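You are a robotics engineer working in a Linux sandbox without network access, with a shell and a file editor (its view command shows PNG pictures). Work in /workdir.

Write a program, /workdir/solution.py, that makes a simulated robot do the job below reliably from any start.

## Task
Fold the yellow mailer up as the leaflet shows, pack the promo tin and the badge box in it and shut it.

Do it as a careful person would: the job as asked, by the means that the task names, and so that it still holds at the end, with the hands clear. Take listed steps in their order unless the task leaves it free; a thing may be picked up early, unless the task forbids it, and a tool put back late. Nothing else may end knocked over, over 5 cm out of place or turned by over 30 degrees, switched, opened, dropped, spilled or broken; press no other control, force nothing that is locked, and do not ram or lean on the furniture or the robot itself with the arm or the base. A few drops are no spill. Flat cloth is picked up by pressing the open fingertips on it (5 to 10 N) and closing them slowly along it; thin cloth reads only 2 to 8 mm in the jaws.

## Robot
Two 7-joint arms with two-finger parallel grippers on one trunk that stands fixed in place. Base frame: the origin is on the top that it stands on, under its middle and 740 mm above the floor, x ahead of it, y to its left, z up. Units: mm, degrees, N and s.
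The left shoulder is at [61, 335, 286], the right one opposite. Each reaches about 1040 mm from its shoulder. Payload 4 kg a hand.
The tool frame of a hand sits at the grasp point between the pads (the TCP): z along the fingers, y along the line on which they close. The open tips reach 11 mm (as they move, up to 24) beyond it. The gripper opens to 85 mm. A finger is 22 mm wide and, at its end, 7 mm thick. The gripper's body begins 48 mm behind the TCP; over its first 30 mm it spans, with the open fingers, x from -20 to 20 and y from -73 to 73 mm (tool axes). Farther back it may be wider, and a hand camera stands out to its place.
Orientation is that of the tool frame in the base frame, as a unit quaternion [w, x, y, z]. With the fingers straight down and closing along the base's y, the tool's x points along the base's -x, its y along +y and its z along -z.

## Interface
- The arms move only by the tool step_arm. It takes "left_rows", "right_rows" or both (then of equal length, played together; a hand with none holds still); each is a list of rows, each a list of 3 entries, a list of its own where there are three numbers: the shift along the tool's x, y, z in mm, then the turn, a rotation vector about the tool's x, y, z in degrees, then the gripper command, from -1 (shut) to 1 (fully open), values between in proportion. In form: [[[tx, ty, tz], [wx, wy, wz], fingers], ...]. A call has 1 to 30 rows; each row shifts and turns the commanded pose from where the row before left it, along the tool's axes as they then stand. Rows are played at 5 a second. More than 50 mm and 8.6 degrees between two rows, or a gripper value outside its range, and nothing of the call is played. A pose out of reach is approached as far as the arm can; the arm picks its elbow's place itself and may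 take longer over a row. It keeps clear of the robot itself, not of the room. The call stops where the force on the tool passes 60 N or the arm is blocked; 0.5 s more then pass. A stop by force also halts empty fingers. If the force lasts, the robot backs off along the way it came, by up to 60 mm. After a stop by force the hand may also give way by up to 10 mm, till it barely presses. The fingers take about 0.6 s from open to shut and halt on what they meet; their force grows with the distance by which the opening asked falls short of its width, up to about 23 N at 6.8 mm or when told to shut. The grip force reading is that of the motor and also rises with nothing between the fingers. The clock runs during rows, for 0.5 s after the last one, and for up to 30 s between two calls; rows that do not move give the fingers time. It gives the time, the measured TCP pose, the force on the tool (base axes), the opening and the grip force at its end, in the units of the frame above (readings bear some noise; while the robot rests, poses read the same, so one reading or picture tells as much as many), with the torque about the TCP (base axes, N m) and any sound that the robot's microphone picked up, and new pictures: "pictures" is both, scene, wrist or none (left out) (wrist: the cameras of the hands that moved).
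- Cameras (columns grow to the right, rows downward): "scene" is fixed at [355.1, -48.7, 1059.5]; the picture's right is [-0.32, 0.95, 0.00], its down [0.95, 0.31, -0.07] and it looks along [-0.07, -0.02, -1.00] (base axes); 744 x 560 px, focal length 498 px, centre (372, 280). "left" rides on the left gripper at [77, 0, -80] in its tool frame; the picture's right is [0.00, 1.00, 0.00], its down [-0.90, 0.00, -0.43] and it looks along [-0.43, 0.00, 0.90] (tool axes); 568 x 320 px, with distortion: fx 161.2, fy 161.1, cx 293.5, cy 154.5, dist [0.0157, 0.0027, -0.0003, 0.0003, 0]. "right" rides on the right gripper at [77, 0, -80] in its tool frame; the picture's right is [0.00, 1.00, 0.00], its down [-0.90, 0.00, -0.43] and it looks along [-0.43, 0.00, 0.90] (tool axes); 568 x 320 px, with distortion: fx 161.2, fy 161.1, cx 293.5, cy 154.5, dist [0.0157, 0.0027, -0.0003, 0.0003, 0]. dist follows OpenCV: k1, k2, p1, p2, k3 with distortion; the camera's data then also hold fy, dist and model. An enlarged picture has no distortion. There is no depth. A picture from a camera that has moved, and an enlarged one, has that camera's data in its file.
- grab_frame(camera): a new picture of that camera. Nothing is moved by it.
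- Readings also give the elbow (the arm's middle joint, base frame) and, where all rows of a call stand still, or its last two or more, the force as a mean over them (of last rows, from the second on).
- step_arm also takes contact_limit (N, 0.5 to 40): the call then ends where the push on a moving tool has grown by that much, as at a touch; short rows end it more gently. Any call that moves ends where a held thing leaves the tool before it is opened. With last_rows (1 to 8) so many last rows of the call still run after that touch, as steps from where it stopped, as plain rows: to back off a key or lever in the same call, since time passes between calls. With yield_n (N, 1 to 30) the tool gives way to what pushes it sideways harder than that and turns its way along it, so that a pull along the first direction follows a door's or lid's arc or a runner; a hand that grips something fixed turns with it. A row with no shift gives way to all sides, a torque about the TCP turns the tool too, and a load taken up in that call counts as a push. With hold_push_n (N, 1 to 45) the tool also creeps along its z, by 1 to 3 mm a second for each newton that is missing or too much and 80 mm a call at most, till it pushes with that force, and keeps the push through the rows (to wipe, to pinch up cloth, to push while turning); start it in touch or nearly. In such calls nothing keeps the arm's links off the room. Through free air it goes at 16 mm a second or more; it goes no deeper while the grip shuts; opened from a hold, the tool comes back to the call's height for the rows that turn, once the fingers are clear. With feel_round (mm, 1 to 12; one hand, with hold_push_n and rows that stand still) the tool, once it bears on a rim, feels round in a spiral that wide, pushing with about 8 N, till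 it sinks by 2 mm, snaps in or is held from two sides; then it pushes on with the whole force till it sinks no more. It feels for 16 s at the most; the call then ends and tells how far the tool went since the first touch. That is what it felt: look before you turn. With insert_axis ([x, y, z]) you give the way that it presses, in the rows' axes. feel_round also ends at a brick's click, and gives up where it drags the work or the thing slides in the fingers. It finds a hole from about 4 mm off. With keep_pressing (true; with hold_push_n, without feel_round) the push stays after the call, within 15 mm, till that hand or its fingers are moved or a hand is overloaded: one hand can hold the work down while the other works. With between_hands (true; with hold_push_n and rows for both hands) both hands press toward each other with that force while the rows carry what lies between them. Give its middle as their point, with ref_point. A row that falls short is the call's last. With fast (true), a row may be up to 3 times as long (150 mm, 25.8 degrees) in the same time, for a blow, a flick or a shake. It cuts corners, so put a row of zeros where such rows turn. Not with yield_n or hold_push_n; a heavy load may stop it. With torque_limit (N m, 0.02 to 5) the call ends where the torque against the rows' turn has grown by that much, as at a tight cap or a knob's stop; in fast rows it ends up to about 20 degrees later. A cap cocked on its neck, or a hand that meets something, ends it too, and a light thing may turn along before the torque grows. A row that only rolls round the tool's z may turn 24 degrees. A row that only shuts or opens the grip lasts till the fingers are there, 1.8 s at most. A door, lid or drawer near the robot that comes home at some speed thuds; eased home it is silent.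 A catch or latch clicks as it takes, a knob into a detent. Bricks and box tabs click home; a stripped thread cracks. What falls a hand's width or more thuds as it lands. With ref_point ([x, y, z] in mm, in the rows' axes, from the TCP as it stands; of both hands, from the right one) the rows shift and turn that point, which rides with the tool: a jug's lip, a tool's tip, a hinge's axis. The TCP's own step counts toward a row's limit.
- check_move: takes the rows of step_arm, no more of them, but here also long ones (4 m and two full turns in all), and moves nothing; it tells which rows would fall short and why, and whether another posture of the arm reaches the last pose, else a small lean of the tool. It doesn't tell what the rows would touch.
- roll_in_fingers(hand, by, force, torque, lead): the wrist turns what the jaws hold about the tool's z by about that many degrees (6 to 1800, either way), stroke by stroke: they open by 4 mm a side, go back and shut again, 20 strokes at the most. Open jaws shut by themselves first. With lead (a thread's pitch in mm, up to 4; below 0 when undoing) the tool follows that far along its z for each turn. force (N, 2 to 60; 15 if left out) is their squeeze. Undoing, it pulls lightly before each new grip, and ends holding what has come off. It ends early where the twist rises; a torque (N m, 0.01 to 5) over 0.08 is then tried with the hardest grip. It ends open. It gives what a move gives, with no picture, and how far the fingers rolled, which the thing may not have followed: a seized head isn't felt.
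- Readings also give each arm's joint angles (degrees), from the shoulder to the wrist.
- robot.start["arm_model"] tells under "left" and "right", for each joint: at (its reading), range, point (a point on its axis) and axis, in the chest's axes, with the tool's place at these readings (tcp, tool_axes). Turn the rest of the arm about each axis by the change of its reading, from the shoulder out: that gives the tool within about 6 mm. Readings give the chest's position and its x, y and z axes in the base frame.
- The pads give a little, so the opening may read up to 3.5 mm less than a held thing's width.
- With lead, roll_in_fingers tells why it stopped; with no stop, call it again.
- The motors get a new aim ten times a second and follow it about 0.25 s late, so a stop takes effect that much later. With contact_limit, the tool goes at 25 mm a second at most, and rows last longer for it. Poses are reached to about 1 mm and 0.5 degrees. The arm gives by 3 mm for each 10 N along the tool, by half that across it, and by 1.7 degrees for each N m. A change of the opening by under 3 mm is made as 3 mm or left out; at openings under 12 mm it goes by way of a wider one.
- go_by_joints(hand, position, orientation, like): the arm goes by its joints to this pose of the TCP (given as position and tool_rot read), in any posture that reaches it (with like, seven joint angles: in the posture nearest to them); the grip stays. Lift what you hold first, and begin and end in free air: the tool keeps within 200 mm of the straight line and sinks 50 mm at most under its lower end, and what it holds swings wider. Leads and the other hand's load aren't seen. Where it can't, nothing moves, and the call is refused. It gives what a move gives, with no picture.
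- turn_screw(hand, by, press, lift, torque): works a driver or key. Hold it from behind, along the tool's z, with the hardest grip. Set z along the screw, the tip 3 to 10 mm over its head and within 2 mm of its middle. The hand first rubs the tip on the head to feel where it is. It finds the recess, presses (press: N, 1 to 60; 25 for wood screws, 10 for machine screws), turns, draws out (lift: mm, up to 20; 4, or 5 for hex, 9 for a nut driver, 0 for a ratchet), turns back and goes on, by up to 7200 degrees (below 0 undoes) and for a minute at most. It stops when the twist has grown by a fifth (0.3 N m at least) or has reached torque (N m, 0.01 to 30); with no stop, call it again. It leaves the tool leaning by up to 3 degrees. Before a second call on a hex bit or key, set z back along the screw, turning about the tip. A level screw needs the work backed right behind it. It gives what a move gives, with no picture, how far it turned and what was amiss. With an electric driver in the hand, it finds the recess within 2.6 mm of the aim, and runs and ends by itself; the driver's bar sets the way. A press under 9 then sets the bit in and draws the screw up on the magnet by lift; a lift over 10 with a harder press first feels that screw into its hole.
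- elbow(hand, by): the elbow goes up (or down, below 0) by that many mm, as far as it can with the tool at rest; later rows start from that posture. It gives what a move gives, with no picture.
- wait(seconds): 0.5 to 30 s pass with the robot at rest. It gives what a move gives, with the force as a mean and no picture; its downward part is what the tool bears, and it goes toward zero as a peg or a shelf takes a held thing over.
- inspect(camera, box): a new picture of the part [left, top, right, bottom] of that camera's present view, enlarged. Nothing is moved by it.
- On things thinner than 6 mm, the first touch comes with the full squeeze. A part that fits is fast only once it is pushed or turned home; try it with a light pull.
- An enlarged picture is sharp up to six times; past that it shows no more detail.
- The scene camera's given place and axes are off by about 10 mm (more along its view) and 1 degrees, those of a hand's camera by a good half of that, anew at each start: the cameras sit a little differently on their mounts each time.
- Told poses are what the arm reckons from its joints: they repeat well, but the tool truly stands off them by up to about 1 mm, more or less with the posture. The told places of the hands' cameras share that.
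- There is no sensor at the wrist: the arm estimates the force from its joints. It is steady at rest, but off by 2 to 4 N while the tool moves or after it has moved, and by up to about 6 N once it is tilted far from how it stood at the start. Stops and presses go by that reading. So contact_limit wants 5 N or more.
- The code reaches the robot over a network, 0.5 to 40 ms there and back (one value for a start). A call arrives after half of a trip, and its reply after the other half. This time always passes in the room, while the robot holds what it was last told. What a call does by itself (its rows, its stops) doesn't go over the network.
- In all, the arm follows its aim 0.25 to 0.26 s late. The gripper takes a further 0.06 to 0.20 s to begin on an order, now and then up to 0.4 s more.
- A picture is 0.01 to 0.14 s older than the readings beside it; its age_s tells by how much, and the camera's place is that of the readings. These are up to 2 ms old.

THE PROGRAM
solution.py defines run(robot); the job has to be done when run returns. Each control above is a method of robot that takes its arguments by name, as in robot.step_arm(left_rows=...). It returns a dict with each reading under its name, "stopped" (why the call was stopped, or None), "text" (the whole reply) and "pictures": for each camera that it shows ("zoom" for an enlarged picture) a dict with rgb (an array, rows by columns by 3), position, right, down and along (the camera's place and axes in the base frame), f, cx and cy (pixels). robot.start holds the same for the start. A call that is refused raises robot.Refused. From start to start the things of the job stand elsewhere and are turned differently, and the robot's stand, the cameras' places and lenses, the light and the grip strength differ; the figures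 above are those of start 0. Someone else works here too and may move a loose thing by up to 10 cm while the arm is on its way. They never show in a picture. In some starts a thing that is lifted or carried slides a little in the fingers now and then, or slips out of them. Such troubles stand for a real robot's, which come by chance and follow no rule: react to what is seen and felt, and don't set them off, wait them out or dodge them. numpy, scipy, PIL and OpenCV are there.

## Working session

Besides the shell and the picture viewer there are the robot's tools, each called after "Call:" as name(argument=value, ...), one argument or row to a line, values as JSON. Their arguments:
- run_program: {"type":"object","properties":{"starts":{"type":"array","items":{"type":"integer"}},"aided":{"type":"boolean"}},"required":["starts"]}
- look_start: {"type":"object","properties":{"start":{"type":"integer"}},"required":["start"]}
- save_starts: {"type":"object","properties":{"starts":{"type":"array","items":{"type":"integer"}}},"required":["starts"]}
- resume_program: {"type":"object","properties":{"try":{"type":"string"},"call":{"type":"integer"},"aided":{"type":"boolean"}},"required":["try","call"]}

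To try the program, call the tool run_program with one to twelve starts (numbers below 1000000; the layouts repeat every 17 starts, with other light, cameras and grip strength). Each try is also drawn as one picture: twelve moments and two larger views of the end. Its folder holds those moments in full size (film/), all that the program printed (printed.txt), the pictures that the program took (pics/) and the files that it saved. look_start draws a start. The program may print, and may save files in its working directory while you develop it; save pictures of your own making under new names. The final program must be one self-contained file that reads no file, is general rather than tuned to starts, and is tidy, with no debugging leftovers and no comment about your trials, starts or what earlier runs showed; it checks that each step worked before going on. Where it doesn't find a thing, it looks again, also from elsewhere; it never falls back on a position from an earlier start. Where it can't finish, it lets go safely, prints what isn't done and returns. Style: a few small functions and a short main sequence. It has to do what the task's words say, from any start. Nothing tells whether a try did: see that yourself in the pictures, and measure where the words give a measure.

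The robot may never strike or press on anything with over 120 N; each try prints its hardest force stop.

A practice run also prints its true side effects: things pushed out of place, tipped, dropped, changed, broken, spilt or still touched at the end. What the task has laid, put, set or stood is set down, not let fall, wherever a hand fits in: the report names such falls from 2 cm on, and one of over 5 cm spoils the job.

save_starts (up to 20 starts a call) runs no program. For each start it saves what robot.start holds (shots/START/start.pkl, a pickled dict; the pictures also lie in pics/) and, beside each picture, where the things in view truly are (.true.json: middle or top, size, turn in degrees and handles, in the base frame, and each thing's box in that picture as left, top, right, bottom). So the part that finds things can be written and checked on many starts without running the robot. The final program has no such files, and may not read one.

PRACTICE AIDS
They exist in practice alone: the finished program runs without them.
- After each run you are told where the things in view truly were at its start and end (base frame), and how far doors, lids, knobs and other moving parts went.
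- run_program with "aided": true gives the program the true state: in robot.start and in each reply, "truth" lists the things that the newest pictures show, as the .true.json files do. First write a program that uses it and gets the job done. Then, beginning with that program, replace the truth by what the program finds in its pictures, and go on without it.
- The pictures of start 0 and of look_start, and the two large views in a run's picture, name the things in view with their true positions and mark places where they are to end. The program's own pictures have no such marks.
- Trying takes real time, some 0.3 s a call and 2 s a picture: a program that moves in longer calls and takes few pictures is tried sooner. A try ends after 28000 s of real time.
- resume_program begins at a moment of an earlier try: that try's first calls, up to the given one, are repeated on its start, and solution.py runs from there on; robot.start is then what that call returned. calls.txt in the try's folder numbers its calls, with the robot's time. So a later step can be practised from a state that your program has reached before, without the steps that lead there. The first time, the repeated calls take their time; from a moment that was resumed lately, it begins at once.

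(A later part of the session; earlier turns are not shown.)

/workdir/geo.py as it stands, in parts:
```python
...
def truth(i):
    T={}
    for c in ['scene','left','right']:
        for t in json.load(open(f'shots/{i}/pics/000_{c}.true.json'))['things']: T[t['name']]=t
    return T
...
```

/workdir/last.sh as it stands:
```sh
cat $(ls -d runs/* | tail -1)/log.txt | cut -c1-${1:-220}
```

Call:
resume_program(
  try="013_start3",
  call=30,
  aided=true,
)

```text
start 3: the program ran to its end; ended at 270 s after 22 calls; force stops 0; side effects: mailer is still touched; picture: runs/014_start3/film.png
truly, at the start (base frame, mm): yellow mailer middle [228.0, -77.0, 2.0], turned 103.0 degrees; promo tin middle [152.0, 239.0, 10.0], turned -137.0 degrees; yellow mailer inside top [224.0, -78.0, 3.0], turned 103.0 degrees; badge box middle [205.0, -372.0, 10.0], turned -47.0 degrees; yellow mailer right front ear middle [288.0, 57.0, 2.0], turned to -0.0 degrees (shut 90.0, open 0.0); yellow mailer front wall middle [316.0, -56.0, 2.0], turned to 0.0 degrees (shut 90.0, open 0.0); yellow mailer left front ear middle [342.0, -169.0, 2.0], turned to -0.0 degrees (shut 90.0, open 0.0); yellow mailer right outer wall middle [199.0, 45.0, 2.0], turned to -0.0 degrees (shut 90.0, open 0.0); yellow mailer right wall top middle [191.0, 79.0, 2.0], turned to 0.0 degrees (shut 90.0, open 0.0); yellow mailer right inner wall middle [183.0, 112.0, 2.0], turned to 0.0 degrees (shut 90.0, open 0.0); yellow mailer left inner wall middle [273.0, -266.0, 2.0], turned to 0.0 degrees (shut 90.0, open 0.0); yellow mailer left outer wall middle [257.0, -198.0, 2.0], turned to -0.0 degrees (shut 90.0, open 0.0); yellow mailer left wall top middle [265.0, -232.0, 2.0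], turned to 0.0 degrees (shut 90.0, open 0.0); yellow mailer right back ear middle [114.0, 15.0, 2.0], turned to 0.0 degrees (shut 90.0, open 0.0); yellow mailer back wall middle [140.0, -98.0, 2.0], turned to -0.0 degrees (shut 90.0, open 0.0)
truly, at the end (base frame, mm): yellow mailer middle [291.0, -60.0, 2.0], turned 90.0 degrees; promo tin middle [152.0, 239.0, 10.0], turned -137.0 degrees; yellow mailer inside top [287.0, -60.0, 3.0], turned 90.0 degrees; badge box middle [205.0, -372.0, 10.0], turned -47.0 degrees; yellow mailer left front ear middle [345.0, -154.0, 41.0], turned to 80.3 degrees (shut 90.0, open 0.0); yellow mailer right outer wall middle [290.0, 65.0, 2.0], turned to 0.2 degrees (shut 90.0, open 0.0); yellow mailer right front ear middle [365.0, 57.0, 27.0], turned to 0.0 degrees (shut 90.0, open 0.0); yellow mailer front wall middle [367.0, -59.0, 28.0], turned to 57.3 degrees (shut 90.0, open 0.0); yellow mailer right wall top middle [290.0, 100.0, 2.0], turned to -0.0 degrees (shut 90.0, open 0.0); yellow mailer left outer wall middle [292.0, -185.0, 2.0], turned to 0.0 degrees (shut 90.0, open 0.0); yellow mailer left wall top middle [292.0, -220.0, 2.0], turned to -0.0 degrees (shut 90.0, open 0.0); yellow mailer left inner wall middle [292.0, -254.0, 2.0], turned to -0.0 degrees (shut 90.0, open 0.0); yellow mailer right back ear middle [201.0, 56.0, 2.0], turned to 0.0 degrees (shut 90.0, open 0.0); yellow mailer back wall middle [200.0, -60.0, 2.0], turned to 0.0 degrees (shut 90.0, open 0.0); yellow mailer right inner wall middle [290.0, 134.0, 2.0], turned to -0.0 degrees (shut 90.0, open 0.0); yellow mailer left back ear middle [203.0, -176.0, 2.0], turned to 0.0 degrees (shut 90.0, open 0.0)
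truly, parts that move: yellow mailer right front ear turns from 90 (shut) to 0 (open) degrees: -0 at the start, -0 to -0 on the way, 0 at the end; yellow mailer front wall turns from 90 (shut) to 0 (open) degrees: 0 at the start, 0 to 116.7 on the way, 57.3 at the end; yellow mailer left front ear turns from 90 (shut) to 0 (open) degrees: -0 at the start, -0 to 156.4 on the way, 80.3 at the end; yellow mailer right outer wall turns from 90 (shut) to 0 (open) degrees: -0 at the start, -0 to 0.3 on the way, 0.2 at the end; yellow mailer right wall top turns from 90 (shut) to 0 (open) degrees: 0 at the start, 0 to 0 on the way, -0 at the end; yellow mailer right inner wall turns from 90 (shut) to 0 (open) degrees: 0 at the start, 0 to 0 on the way, -0 at the end; yellow mailer left inner wall turns from 90 (shut) to 0 (open) degrees: 0 at the start, 0 to 0 on the way, -0 at the end; yellow mailer left outer wall turns from 90 (shut) to 0 (open) degrees: -0 at the start, -0 to 0.2 on the way, 0 at the end
```

```bash
cd /workdir; sh last.sh; tail -3 runs/013_start3/calls.txt
```

```text
press t120 L[21.5 51.8 3.9] F[-4.8 3.3 28.8]   fw=67 M[0,0,2|0|0]
back t122 ([-4.8 3.3 28.9]) R[101.5 -59.3 32.5] F[-0.3 -0.8 0.2]   fw=65 M[0,0,2|0|0]
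arc 130 t127 ([-6.0 2.9 28.6]) R[48.1 -59.9 44.5] F[14.0 -2.0 9.7]   fw=116 M[0,0,2|-1|0]
back t131 ([-4.5 3.2 29.2]) R[101.0 -59.6 32.9] F[-0.2 -2.4 0.3]   fw=67 M[0,0,2|-1|0]
arc 130 t136 ([-5.5 3.1 28.5]) R[47.8 -60.2 44.5] F[14.5 -3.1 8.8]   fw=116 M[0,0,2|-1|0]
back t140 ([-3.8 3.0 28.8]) R[101.6 -59.4 32.0] F[0.2 -2.2 -0.5]   fw=67 M[0,0,2|-1|0]
arc 130 t144 ([-4.9 2.7 28.4]) R[47.8 -59.9 44.5] F[12.1 -2.2 10.4]   fw=116 M[0,0,2|-1|0]
back t148 ([-4.1 3.2 28.7]) R[101.7 -59.8 32.6] F[-0.7 -1.5 -0.5]   fw=68 M[0,0,2|-1|0]
arc 130 t153 ([-5.3 2.9 28.2]) R[47.4 -60.0 44.1] F[12.3 -0.7 10.1]   fw=116 M[0,0,2|-1|0]
held [10.3 -0.8  9.9] fw=116 M[-1,0,2|-2|0]
held [ 9.3 -1.   8.8] fw=116 M[-2,0,2|-2|0]
back t218 ([-4.1 2.1 28.7]) R[102.2 -60.1 31.9] F[-0.7 -0.2 -0.6]   fw=68 M[-2,0,2|-2|0]
rest fw=68 M[-1,-1,2|-3|0]
ear t250 ([-3.1 2.1 28.7]) R[96.7 -128.5 27.9] F[0.5 -0.3 -0.8]   fw=68 M[-1,-1,2|-3|0]
ear 60 t252 ([-3.1 1.9 28.3]) R[48.6 -120.3 47.5] F[2.0 -3.5 -2.2]   fw=84 lfe=45 M[-1,-1,2|-3|0]
back t254 ([-3.0 1.9 28.2]) R[73.1 -133.4 37.6] F[-0.2 -0.3 0.1]   fw=68 lfe=20 M[-1,-1,2|-3|0]
ear 90 t256 ([-2.9 1.8 27.9]) R[38.5 -100.7 51.3] F[1.1 -2.4 -2.3]   fw=76 lfe=100 M[-1,-1,2|-3|0]
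back t258 ([-2.7 1.8 28.1]) R[73.5 -134.0 37.2] F[-0.6 0.4 -1.3]   fw=68 lfe=49 M[-1,-1,2|-3|0]
ear 120 t261 ([-2.8 1.6 28.6]) R[39.2 -77.8 51.3] F[-0.1 -3.1 -0.8]   fw=65 lfe=132 M[-1,-1,2|-3|0]
back t264 ([-2.7 1.6 28.2]) R[73.3 -133.0 37.4] F[-0.5 -1.3 -0.8]   fw=60 lfe=66 M[-1,-1,2|-3|0]
ear 150 t267 ([-2.7 1.6 28.3]) R[50.3 -59.0 46.2] F[-1.3 -1.5 -0.7]   fw=58 lfe=156 M[-1,-1,2|-3|0]
back t270 ([-2.7 1.6 28.3]) R[74.0 -133.1 37.3] F[0.7 -0.3 -0.2]   fw=57 lfe=80 M[-1,-1,2|-3|0]
28 87.8 s wait
29 118.3 s wait
30 119.0 s step_arm
```

```bash
cd /workdir
cat > hand.py <<'E'
import pickle,numpy as np,cv2,itertools
from PIL import Image
from scipy.spatial.transform import Rotation as Rot
BOXES=[(-11,11,42.5,50,-26,11),(-11,11,-50,-42.5,-26,11),(-20,20,-75,75,-90,-35),(-38,38,-43,43,-142,-64),(-45,45,-45,45,-310,-142),
 (62,100,-18,18,-112,-72),(-70,-38,-18,18,-135,-90),(30,85,-46,46,-160,-135)]
if __name__=='__main__':
  out=[]
  for i,h in ((9,'left'),(12,'left'),(6,'right'),(15,'left')):
    s=pickle.load(open(f'shots/{i}/start.pkl','rb')); p=s['pictures']['scene']; K=2.5
    im=cv2.resize(p['rgb'],None,fx=K,fy=K,interpolation=cv2.INTER_CUBIC); im=(255*(im/255)**.6).astype('u1')
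    q=s[h+'_tool_rot']; R=Rot.from_quat(q[1:]+q[:1]).as_matrix(); t=np.array(s[h+'_position'])
    def pr(P):
        d=t+R@P-p['position']; z=d@p['along']; return (int(K*(p['cx']+p['f']*(d@p['right'])/z)),int(K*(p['cy']+p['f']*(d@p['down'])/z)))
    for b in BOXES:
        C=list(itertools.product(b[0:2],b[2:4],b[4:6]))
        for a,c in itertools.combinations(C,2):
            if sum(x!=y for x,y in zip(a,c))==1: cv2.line(im,pr(np.array(a)),pr(np.array(c)),(0,255,0),1)
    u,v=pr(np.array([0,0,-80])); im=np.pad(im,((500,500),(500,500),(0,0)))
    out.append(im[v+150:v+850,u+230:u+770])
  Image.fromarray(np.hstack(out)).save('pics/s.png')
E
python3 hand.py
```

```text
(no output)
```

View /workdir/pics/s.png

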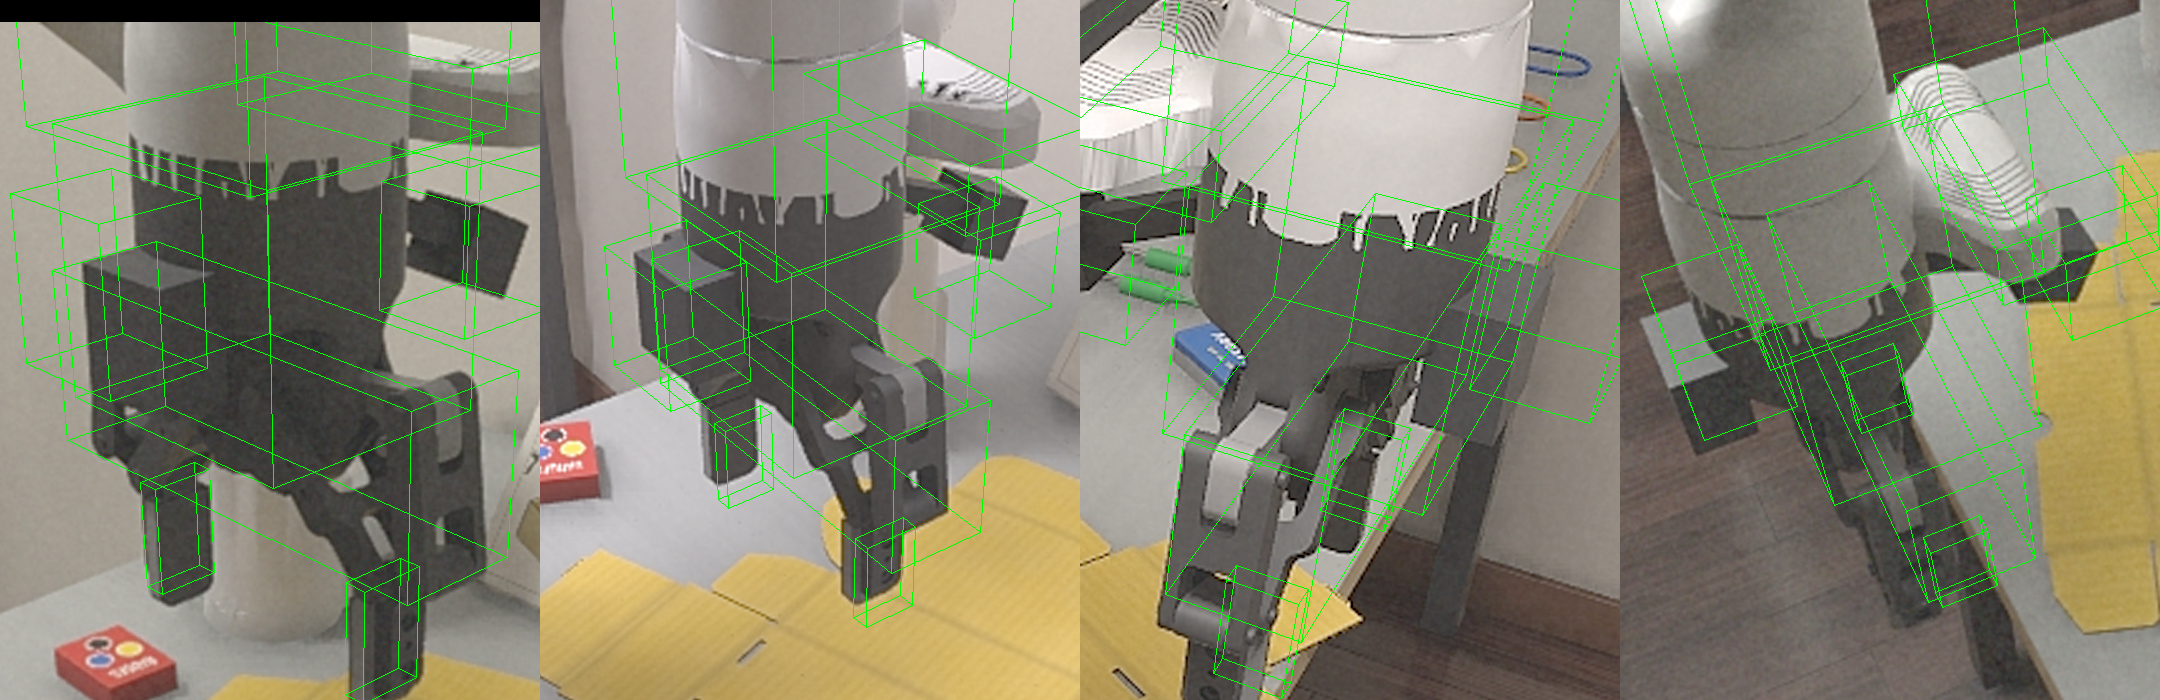

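```bash
cd /workdir && cat lib.py && cat exp.py && cat mk.sh last.sh
```

```text
import numpy as np
from scipy.spatial.transform import Rotation as Rot
HANDS=('left','right')
TIP=24.0
LOG=open('log.txt','w')
def log(*a):
    print(*a,file=LOG,flush=True)
def unit(v):
    v=np.array(v,float); return v/np.linalg.norm(v)
def rot(axis,deg): return Rot.from_rotvec(unit(axis)*np.radians(deg)).as_matrix()
def rz(d): return rot([0,0,1],d)
def qmat(q): return Rot.from_quat([q[1],q[2],q[3],q[0]]).as_matrix()
def mquat(R):
    q=Rot.from_matrix(R).as_quat(); return [float(q[3]),float(q[0]),float(q[1]),float(q[2])]
DOWN=np.diag([1.,-1.,-1.])
def sind(a): return np.sin(np.radians(a))
def cosd(a): return np.cos(np.radians(a))
# state: tip x,y,z, yaw of camera side, lean x, lean y (wrist leans toward)
def tomat(s): return Rot.from_rotvec([-s[5],s[4],0],degrees=True).as_matrix()@rz(s[3])@DOWN
def topose(s):
    R=tomat(s); return np.array(s[:3])-TIP*R[:,2],R
def tostate(p,R,near):
    up=-R[:,2]; a=np.degrees(np.arccos(np.clip(up[2],-1,1))); l=up[:2]/max(np.linalg.norm(up[:2]),1e-9)*a
    Q=Rot.from_rotvec([-l[1],l[0],0],degrees=True).as_matrix().T@R
    yaw=np.degrees(np.arctan2(Q[1,0],Q[0,0])); yaw=(yaw-near+180)%360-180+near
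    return np.array([*(p+TIP*R[:,2]),yaw,*l])
class Short(Exception): pass
class Bot:
    def __init__(s,robot):
        s.r=robot; s.last=dict(robot.start); s.cmd={}; s.grip={}
        for h in HANDS:
            j=s.last[h+'_joint angles']; p,R=s.pose(h); d=p-np.array([61,335 if h=='left' else -335,0])
            s.cmd[h]=tostate(p,R,np.degrees(np.arctan2(d[1],d[0]))-j[6]); w=s.last[h+'_width']; s.grip[h]=1.0 if w>80 else -1.0 if w<6 else w/42.5-1
        s.T={}; s.note(robot.start); s.M=np.eye(3); s.c=np.zeros(3); s.a=0
    def pose(s,h): return np.array(s.last[h+'_position'],float),qmat(s.last[h+'_tool_rot'])
    def state(s,h): return tostate(*s.pose(h),s.cmd[h][3])
    def force(s,h): return np.array(s.last[h+'_wrist_force'],float)
    def sync(s,h): s.cmd[h]=s.state(h)
    def note(s,r):
        s.last.update(r)
        s.seen=set()
        for t in r.get('truth',[]):
            n=t['name'].replace('yellow mailer ',''); s.T[n]=t; s.seen.add(n)
    def angles(s):
        ab=lambda n:''.join(w[0] for w in n.split()) if ' ' in n else n
        o=' '.join(f"{ab(n)}={s.T[n]['now']:.0f}" for n in sorted(s.seen) if 'now' in s.T[n] and abs(s.T[n]['now'])>.5)
        if 'yellow mailer' in s.seen:
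            m=s.T['yellow mailer']; d=s.L(m['centre']); o+=f" M[{d[0]:.0f},{d[1]:.0f},{d[2]:.0f}|{(m['yaw']-90-s.a+90)%180-90:.0f}|{m['tilt']}]"
        return o
    def true_frame(s):
        m=s.T['yellow mailer']; a=m['yaw']-90
        s.set_frame(m['centre'][:2],a)
    def set_frame(s,c,a): s.a=a; s.M=rz(a); s.c=np.array([c[0],c[1],0.])
    def W(s,*p): return s.c+s.M@np.array(p,float)
    def L(s,p): return s.M.T@(np.array(p,float)-s.c)
    def at(s,x,y,z,yaw,lx=0,ly=0,g=None,n=1,pt=(0,0,TIP)):
        l=s.M@np.array([lx,ly,0.]); st=np.array([*s.W(x,y,z),yaw+s.a,l[0],l[1]])
        st[:3]+=tomat(st)@(np.array([0,0,TIP])-pt); return (st,g,n)
    def where(s,h,pt=(0,0,TIP)):
        p,R=s.pose(h); return s.L(p+R@np.array(pt,float))
    def local(s,st):
        l=s.M.T@np.array([st[4],st[5],0]); return np.array([*s.L(st[:3]),st[3]-s.a,l[0],l[1]])
    def here(s,h,dx=0,dy=0,dz=0,g=None,n=1):
        st=s.cmd[h].copy(); st[:3]+=s.M@np.array([dx,dy,dz],float); return (st,g,n)
    def move(s,left=None,right=None,step=40,turn=7.5,tag='',**kw):
        ways={h:w for h,w in (('left',left),('right',right)) if w}
        N=max(len(w) for w in ways.values())
        cur={h:(s.cmd[h],s.grip[h]) for h in ways}; poses={h:[] for h in ways}
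        for i in range(N):
            n=1
            for h,w in ways.items():
                if i<len(w):
                    d=w[i][0]-cur[h][0]
                    n=max(n,w[i][2],int(np.ceil(np.linalg.norm(d[:3])/step-1e-6)),int(np.ceil(np.linalg.norm(d[3:])/turn)))
            for h,w in ways.items():
                st,g=(w[i][0],cur[h][1] if w[i][1] is None else w[i][1]) if i<len(w) else cur[h]
                poses[h]+=[(cur[h][0]+(st-cur[h][0])*k/n,g) for k in range(1,n+1)]; cur[h]=(st,g)
        M=len(next(iter(poses.values())))
        for a in range(0,M,30):
            args={}
            for h in ways:
                p,R=topose(s.cmd[h]); rows=[]
                for st,g in poses[h][a:a+30]:
                    p1,R1=topose(st)
                    rows.append([(R.T@(p1-p)).tolist(),Rot.from_matrix(R.T@R1).as_rotvec(degrees=True).tolist(),float(g)]); p,R=p1,R1
                args[h+'_rows']=rows; s.cmd[h]=st.copy(); s.grip[h]=g
            k=dict(kw)
            if a+30<M: k.pop('pictures',None)
            r=s.r.step_arm(**args,**k); s.note(r)
            short='out of reach' in r['text']
            if r['stopped'] or 'hold_push_n' in kw or short:
                for h in (HANDS if r['stopped'] else ways): s.sync(h)
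            extra=[l for l in r['text'].split('\n') if not l.startswith(('t:','left_','right_','chest','truth','stopped in')) and 'joints allow' not in l and 'picture' not in l]
            f=lambda v:'['+' '.join(f'{x:.1f}' for x in v)+']'
            if a+30>=M or r['stopped'] or short or extra:
                log(tag,f"t{r['t']:.0f}",*[f"{h[0].upper()}{f(s.L(s.state(h)[:3]))} F{f(s.M.T@s.force(h))}"+(f" w{s.last[h+'_width']}" if s.grip[h]>-1 or s.last[h+'_width']>.5 else '') if h in ways else f"({f(s.M.T@s.force(h))})" for h in HANDS if h in ways or np.linalg.norm(s.force(h))>4],(r['stopped'] or '')[8:70],' | '.join(extra)[:500],s.angles())
            if short: raise Short(tag)
            if r['stopped']: break
        return r
    def press(s,h,n):
        s.move(**{h:[s.here(h,dz=-25)]},step=2,contact_limit=6,tag='touch')
        s.move(**{h:[s.here(h,dz=-n*.28,n=3)]},tag='press')
def proj(p,P):
    d=np.array(P,float)-p['position']; z=d@np.array(p['along'])
    return p['cx']+p['f']*(d@np.array(p['right']))/z, p['cy']+p['f']*(d@np.array(p['down']))/z
def zoom(b,P,half=62,cam='scene'):
    u,v=proj(b.r.start['pictures'][cam] if cam=='scene' and 'scene' in b.r.start.get('pictures',{}) else b.r.grab_frame(camera=cam)['pictures'][cam],P)
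    w,h=(744,560) if cam=='scene' else (568,320)
    u=min(max(u,half),w-half); hh=half*h/w; v=min(max(v,hh),h-hh)
    r=b.r.inspect(camera=cam,box=[int(u-half),int(v-hh),int(u+half),int(v+hh)]); return r
def home(b,yaws=(0,0)):
    for h,sg,yaw in (('left',1,yaws[0]),('right',-1,yaws[1])):
        st=np.array([420,sg*260,250,yaw,0,0.]); p,R=topose(st)
        r=b.r.go_by_joints(hand=h,position=p.tolist(),orientation=mquat(R),like=[0,20,-20,88,8,75,-20-sg*yaw])
        b.note(r); b.cmd[h]=st; b.sync(h); r['stopped'] and log('home',r['stopped'])
def run(robot):
    b=Bot(robot); b.true_frame(); at=b.at
    b.move(left=[b.here('left',dz=-6,n=2)],tag='press')
    Y=-20
    def P(a,r=50,l=0):
        return at(59+r*cosd(a)+1.5*sind(a),-60,1.5+r*sind(a)-1.5*cosd(a),0,l,-10,-1,1,(-11,0,24))
    def fold(top,low=50): b.move(right=[P(a,50,12) for a in range(low,top+1,5)]+[P(top,50,12)]*2,step=10,tag=f'arc {top}')
    def back(top,low=50): b.move(right=[P(a,50,12+max(0,90-a)*.6) for a in range(top,low-1,-5)],step=10,tag='back')
    back(75)
    for k in range(3): fold(130); back(130)
    fold(130)
    for k in range(2): b.note(robot.wait(seconds=30)); log('held',b.force('right'),b.angles())
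    back(130)
    b.note(robot.wait(seconds=30)); log('rest',b.angles())
    # left front ear: finger pushes its outer face
    a=b.T['front wall']['now']
    def E(e,d=42,r=50):
        n=d*sind(e)-10*cosd(e); y=-(90+d*cosd(e)+10*sind(e))
        return at(59+r*cosd(a)-n*sind(a),y,1.5+r*sind(a)+n*cosd(a)-12,0,10,-10,-1)
    b.move(right=[b.here('right',dx=20),at(130,-135,30,0,10,-10),E(-15)],tag='ear')
    for top in (60,90,120,150):
        b.move(right=[E(e) for e in range(0 if top==60 else 20,top+1,10)],step=8,tag=f'ear {top}',pictures='scene')
        b.move(right=[E(e) for e in range(top,10,-10)],step=8,tag=f'back')
cat lib.py ${1:-exp.py} > solution.py; python3 -c "import ast;ast.parse(open('solution.py').read())"
cat $(ls -d runs/* | tail -1)/log.txt | cut -c1-${1:-220}
```

```bash
cd /workdir && cat kin.py geo.py sheet.py hand.py && ls runs && ls shots/3 shots/3/pics && cat shots/3/pics/000_scene.true.json | head -120
```

```text
import pickle,numpy as np
from scipy.spatial.transform import Rotation as Rot
S=pickle.load(open('/workdir/shots/0/start.pkl','rb')); AM=S['arm_model']; CH=np.array(S['chest position'])
LIM=np.array(AM['left']['range'])
def rodr(a,t):
    K=np.array([[0,-a[2],a[1]],[a[2],0,-a[0]],[-a[1],a[0],0]]); return np.eye(3)+np.sin(t)*K+(1-np.cos(t))*K@K
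def fk(h,q):
    m=AM[h]; R=np.eye(3); t=np.zeros(3); P=[];A=[]
    for i in range(7):
        a=np.array(m['axis'][i]); a/=np.linalg.norm(a); p=np.array(m['point'][i])
        P.append(R@p+t+CH); A.append(R@a)
        Q=rodr(a,np.radians(q[i]-m['at'][i])); t=R@(p-Q@p)+t; R=R@Q
    return R@m['tcp']+t+CH,R@np.array(m['tool_axes']).T,np.array(P),np.array(A)
def ik(h,p,R,q0,iters=60):
    q=np.array(q0,float)
    for it in range(iters):
        p1,R1,P,A=fk(h,q)
        e=np.r_[(p-p1)/300,Rot.from_matrix(R@R1.T).as_rotvec()]
        if np.linalg.norm(e)<1e-3 and it>2: break
        J=np.vstack([np.cross(A,p1-P).T/300,A.T]); free=np.ones(7)
        for _ in range(3):
            Jf=J*free; dq=np.degrees(Jf.T@np.linalg.solve(Jf@Jf.T+1e-4*np.eye(6),e))
            bad=((q+dq<LIM[:,0]+1)|(q+dq>LIM[:,1]-1))&(free>0)
            if not bad.any(): break
            free[bad]=0
        q=np.clip(q+dq*min(1,12/np.abs(dq).max().clip(1e-9)),LIM[:,0]+1,LIM[:,1]-1)
    p1,R1,P,A=fk(h,q)
    return q,np.linalg.norm(p-p1)+np.degrees(np.linalg.norm(Rot.from_matrix(R@R1.T).as_rotvec())),P
QH=[-9,12,-24,100.7,5.3,68.7,-16.6]
if __name__=='__main__':
    from lib import *
    for h,sg in (('left',1),('right',-1)):
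        print(h,[v.round(1) for v in fk(h,QH)[:2]][0])
    for tip in ([430,-110,-10],[300,-100,10]):
      for az in (0,-30,-60,-90,-120,180,90,45):
        o=[]
        for l in (30,45,60,75,90):
            q,e,P=ik('right',*topose([*tip,az if az!=180 else 0,l*cosd(az),l*sind(az)]),QH,200); o.append(f"{l}:{'ok' if e<1 else '--'} j6={q[5]:.0f} ez={P[3][2]:.0f}")
        print(tip,az,o)
import json,pickle,numpy as np,collections
from PIL import Image
import cv2
D=collections.defaultdict(list)
def truth(i):
    T={}
    for c in ['scene','left','right']:
        for t in json.load(open(f'shots/{i}/pics/000_{c}.true.json'))['things']: T[t['name']]=t
    return T
def frame(T):
    m=T['yellow mailer']; a=np.radians(m['yaw']-90)
    if 'yellow mailer left inner wall' in T and 'yellow mailer right inner wall' in T:
        d=np.array(T['yellow mailer right inner wall']['centre'])-T['yellow mailer left inner wall']['centre']
        a=np.arctan2(d[1],d[0])-np.pi/2
    R=np.array([[np.cos(a),-np.sin(a),0],[np.sin(a),np.cos(a),0],[0,0,1]])
    return R,np.array(m['centre'][:2]+[0.])
if __name__=='__main__':
  for i in range(17):
    T=truth(i); R,c=frame(T)
    for n,t in T.items():
        if 'mailer' in n:
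            for k in ('centre','pivot','top'):
                if k in t: D[n,k].append(R.T@(np.array(t[k])-c))
            if 'handles' in t: D[n,'handle'].append(R.T@(np.array(t['handles'][0])-c))
            if 'axis' in t: D[n,'axis'].append(R.T@np.array(t['axis']))
  for k in sorted(D): print(k[0][14:],k[1],np.mean(D[k],0).round(1),len(D[k]))
import sys,glob
from PIL import Image,ImageDraw
# usage: sheet.py run-glob pattern [cols] [width] [slice]
run=sorted(glob.glob('runs/'+sys.argv[1]))[-1]
fs=sorted(f for p in sys.argv[2].split(',') for f in glob.glob(run+'/'+p))
cols=int(sys.argv[3]) if len(sys.argv)>3 else 3; w=int(sys.argv[4]) if len(sys.argv)>4 else 560
if len(sys.argv)>5: fs=eval('fs['+sys.argv[5]+']')
ims=[Image.open(f).convert('RGB') for f in fs]; ims=[i.resize((w,int(w*i.size[1]/i.size[0])),Image.LANCZOS) for i in ims]
h=max(i.size[1] for i in ims)
S=Image.new('RGB',(w*min(cols,len(ims)),h*((len(ims)+cols-1)//cols)))
for k,i in enumerate(ims):
    ImageDraw.Draw(i).text((3,3),fs[k].split('/')[-1],fill=(0,255,0)); S.paste(i,(k%cols*w,k//cols*h))
S.save('pics/s.png'); print(run,len(ims),S.size)
import pickle,numpy as np,cv2,itertools
from PIL import Image
from scipy.spatial.transform import Rotation as Rot
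BOXES=[(-11,11,42.5,50,-26,11),(-11,11,-50,-42.5,-26,11),(-20,20,-75,75,-90,-35),(-38,38,-43,43,-142,-64),(-45,45,-45,45,-310,-142),
 (62,100,-18,18,-112,-72),(-70,-38,-18,18,-135,-90),(30,85,-46,46,-160,-135)]
if __name__=='__main__':
  out=[]
  for i,h in ((9,'left'),(12,'left'),(6,'right'),(15,'left')):
    s=pickle.load(open(f'shots/{i}/start.pkl','rb')); p=s['pictures']['scene']; K=2.5
    im=cv2.resize(p['rgb'],None,fx=K,fy=K,interpolation=cv2.INTER_CUBIC); im=(255*(im/255)**.6).astype('u1')
    q=s[h+'_tool_rot']; R=Rot.from_quat(q[1:]+q[:1]).as_matrix(); t=np.array(s[h+'_position'])
    def pr(P):
        d=t+R@P-p['position']; z=d@p['along']; return (int(K*(p['cx']+p['f']*(d@p['right'])/z)),int(K*(p['cy']+p['f']*(d@p['down'])/z)))
    for b in BOXES:
        C=list(itertools.product(b[0:2],b[2:4],b[4:6]))
        for a,c in itertools.combinations(C,2):
            if sum(x!=y for x,y in zip(a,c))==1: cv2.line(im,pr(np.array(a)),pr(np.array(c)),(0,255,0),1)
    u,v=pr(np.array([0,0,-80])); im=np.pad(im,((500,500),(500,500),(0,0)))
    out.append(im[v+150:v+850,u+230:u+770])
  Image.fromarray(np.hstack(out)).save('pics/s.png')
002_start6
002_start9
003_start12
004_start3
005_start3
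006_start3
007_start3
008_start3
009_start3
010_start3
011_start3
012_start3
013_start3
014_start3
shots/3:
pics
start.pkl

shots/3/pics:
000_left.json
000_left.png
000_left.true.json
000_right.json
000_right.png
000_right.true.json
000_scene.json
000_scene.png
000_scene.true.json
{"time_s": 0.0, "things": [{"name": "yellow mailer", "centre": [228.0, -77.0, 2.0], "size": [186.0, 118.0, 3.0], "yaw": 103.0, "tilt": 0, "foot_top_z": [0.0, 3.0], "box": [311, 287, 428, 364]}, {"name": "promo tin", "centre": [152.0, 239.0, 10.0], "size": [46.0, 96.0, 19.0], "yaw": -137.0, "tilt": 0, "foot_top_z": [0.0, 19.0], "box": [460, 409, 531, 456]}, {"name": "yellow mailer inside", "top": [224.0, -78.0, 3.0], "size": [142.0, 91.0], "yaw": 103.0}, {"name": "badge box", "centre": [205.0, -372.0, 10.0], "size": [50.0, 64.0, 20.0], "yaw": -47.0, "tilt": 0, "foot_top_z": [0.0, 20.0], "box": [309, 221, 345, 249]}, {"name": "yellow mailer right front ear", "centre": [288.0, 57.0, 2.0], "handles": [[279.0, 76.0, 2.0]], "moves": "turns", "axis": [0.97, 0.23, 0.0], "pivot": [296.0, 32.0, 2.0], "now": -0.0, "shut_open": [90.0, 0.0], "box": [338, 364, 386, 394]}, {"name": "yellow mailer front wall", "centre": [316.0, -56.0, 2.0], "moves": "turns", "axis": [0.23, -0.97, 0.0], "pivot": [286.0, -63.0, 2.0], "now": 0.0, "shut_open": [90.0, 0.0], "box": [281, 309, 369, 379]}, {"name": "yellow mailer left front ear", "centre": [342.0, -169.0, 2.0], "handles": [[343.0, -190.0, 2.0]], "moves": "turns", "axis": [-0.97, -0.23, 0.0], "pivot": [338.0, -143.0, 2.0], "now": -0.0, "shut_open": [90.0, 0.0], "box": [275, 295, 310, 320]}, {"name": "yellow mailer right outer wall", "centre": [199.0, 45.0, 2.0], "moves": "turns", "axis": [0.97, 0.23, 0.0], "pivot": [207.0, 14.0, 2.0], "now": -0.0, "shut_open": [90.0, 0.0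], "box": [370, 339, 453, 388]}, {"name": "yellow mailer right wall top", "centre": [191.0, 79.0, 2.0], "moves": "turns", "axis": [0.97, 0.23, 0.0], "pivot": [192.0, 75.0, 2.0], "now": 0.0, "shut_open": [90.0, 0.0], "box": [395, 360, 453, 388]}, {"name": "yellow mailer right inner wall", "centre": [183.0, 112.0, 2.0], "handles": [[178.0, 135.0, 2.0]], "moves": "turns", "axis": [0.97, 0.23, 0.0], "pivot": [190.0, 82.0, 2.0], "now": 0.0, "shut_open": [90.0, 0.0], "box": [397, 362, 477, 411]}, {"name": "yellow mailer left inner wall", "centre": [273.0, -266.0, 2.0], "handles": [[279.0, -288.0, 2.0]], "moves": "turns", "axis": [-0.97, -0.23, 0.0], "pivot": [266.0, -235.0, 2.0], "now": 0.0, "shut_open": [90.0, 0.0], "box": [279, 256, 344, 289]}, {"name": "yellow mailer left outer wall", "centre": [257.0, -198.0, 2.0], "moves": "turns", "axis": [-0.97, -0.23, 0.0], "pivot": [250.0, -168.0, 2.0], "now": -0.0, "shut_open": [90.0, 0.0], "box": [293, 271, 366, 308]}, {"name": "yellow mailer left wall top", "centre": [265.0, -232.0, 2.0], "moves": "turns", "axis": [-0.97, -0.23, 0.0], "pivot": [265.0, -229.0, 2.0], "now": 0.0, "shut_open": [90.0, 0.0], "box": [293, 270, 346, 291]}, {"name": "yellow mailer right back ear", "centre": [114.0, 15.0, 2.0], "handles": [[113.0, 37.0, 2.0]], "moves": "turns", "axis": [0.97, 0.23, 0.0], "pivot": [119.0, -11.0, 2.0], "now": 0.0, "shut_open": [90.0, 0.0], "box": [429, 326, 468, 354]}, {"name": "yellow mailer back wall", "centre": [140.0, -98.0, 2.0], "moves": "turns", "axis": [-0.23, 0.97, 0.0], "pivot": [171.0, -91.0, 2.0], "now": -0.0, "shut_open": [90.0, 0.0], "box": [367, 277, 456, 338]}]}
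```

View /workdir/start0/pics/000_scene.png

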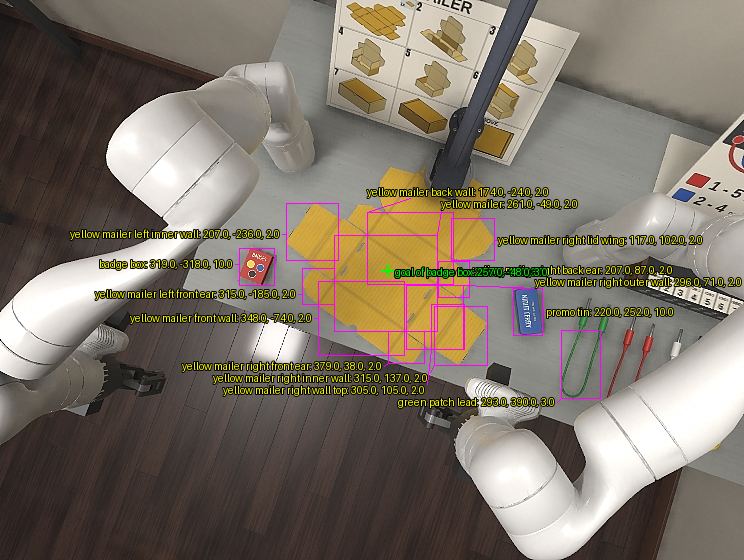

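```bash
cd /workdir && ls pics && python3 - <<'E'
from geo import *
for i in range(17):
    T=truth(i); m=T['yellow mailer']; 
    g=lambda n:(T[n]['centre'][:2],T[n]['yaw']) if n in T else None
    print(i,m['centre'][:2],m['yaw']-90,g('promo tin'),g('badge box'),[n for n in T if 'mailer' not in n and n not in('promo tin','badge box')])
E
```

```text
leaf.png
m0.png
m1.png
m2.png
rect.png
s.png
top.png
0 [261.0, -49.0] -16.0 ([220.0, 252.0], -65.0) ([319.0, -318.0], 88.0) ['green patch lead']
1 [256.0, -76.0] -5.0 ([302.0, 264.0], -86.0) ([233.0, -392.0], -118.0) []
2 [219.0, -54.0] -4.0 ([182.0, 254.0], -111.0) ([271.0, -344.0], -126.0) []
3 [228.0, -77.0] 13.0 ([152.0, 239.0], -137.0) ([205.0, -372.0], -47.0) []
4 [285.0, -117.0] 27.0 ([145.0, 207.0], -63.0) ([228.0, -387.0], -40.0) []
5 [248.0, -22.0] 30.0 ([170.0, 276.0], 146.0) ([253.0, -335.0], -91.0) ['green patch lead']
6 [228.0, -3.0] -30.0 ([242.0, 349.0], 56.0) ([252.0, -270.0], -103.0) ['green patch lead']
7 [266.0, -89.0] -14.0 ([197.0, 239.0], -144.0) ([243.0, -353.0], -19.0) []
8 [293.0, -102.0] 25.0 ([41.0, 164.0], 179.0) ([287.0, -382.0], 43.0) []
9 [297.0, -85.0] 18.0 ([273.0, 237.0], 92.0) ([195.0, -328.0], -4.0) []
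10 [258.0, -135.0] -23.0 ([160.0, 232.0], -93.0) ([317.0, -385.0], 14.0) []
11 [212.0, -87.0] 30.0 ([250.0, 265.0], 152.0) ([204.0, -335.0], -37.0) []
12 [269.0, -74.0] 19.0 ([254.0, 222.0], 139.0) ([270.0, -393.0], -25.0) []
13 [236.0, -40.0] -37.0 ([274.0, 258.0], -28.0) ([259.0, -360.0], 158.0) ['green patch lead']
14 [249.0, -79.0] 11.0 ([283.0, 221.0], 76.0) ([229.0, -380.0], -125.0) []
15 [190.0, -41.0] -20.0 ([229.0, 286.0], 167.0) ([256.0, -267.0], 95.0) []
16 [259.0, -62.0] 36.0 ([272.0, 308.0], 71.0) ([172.0, -359.0], 147.0) []
```

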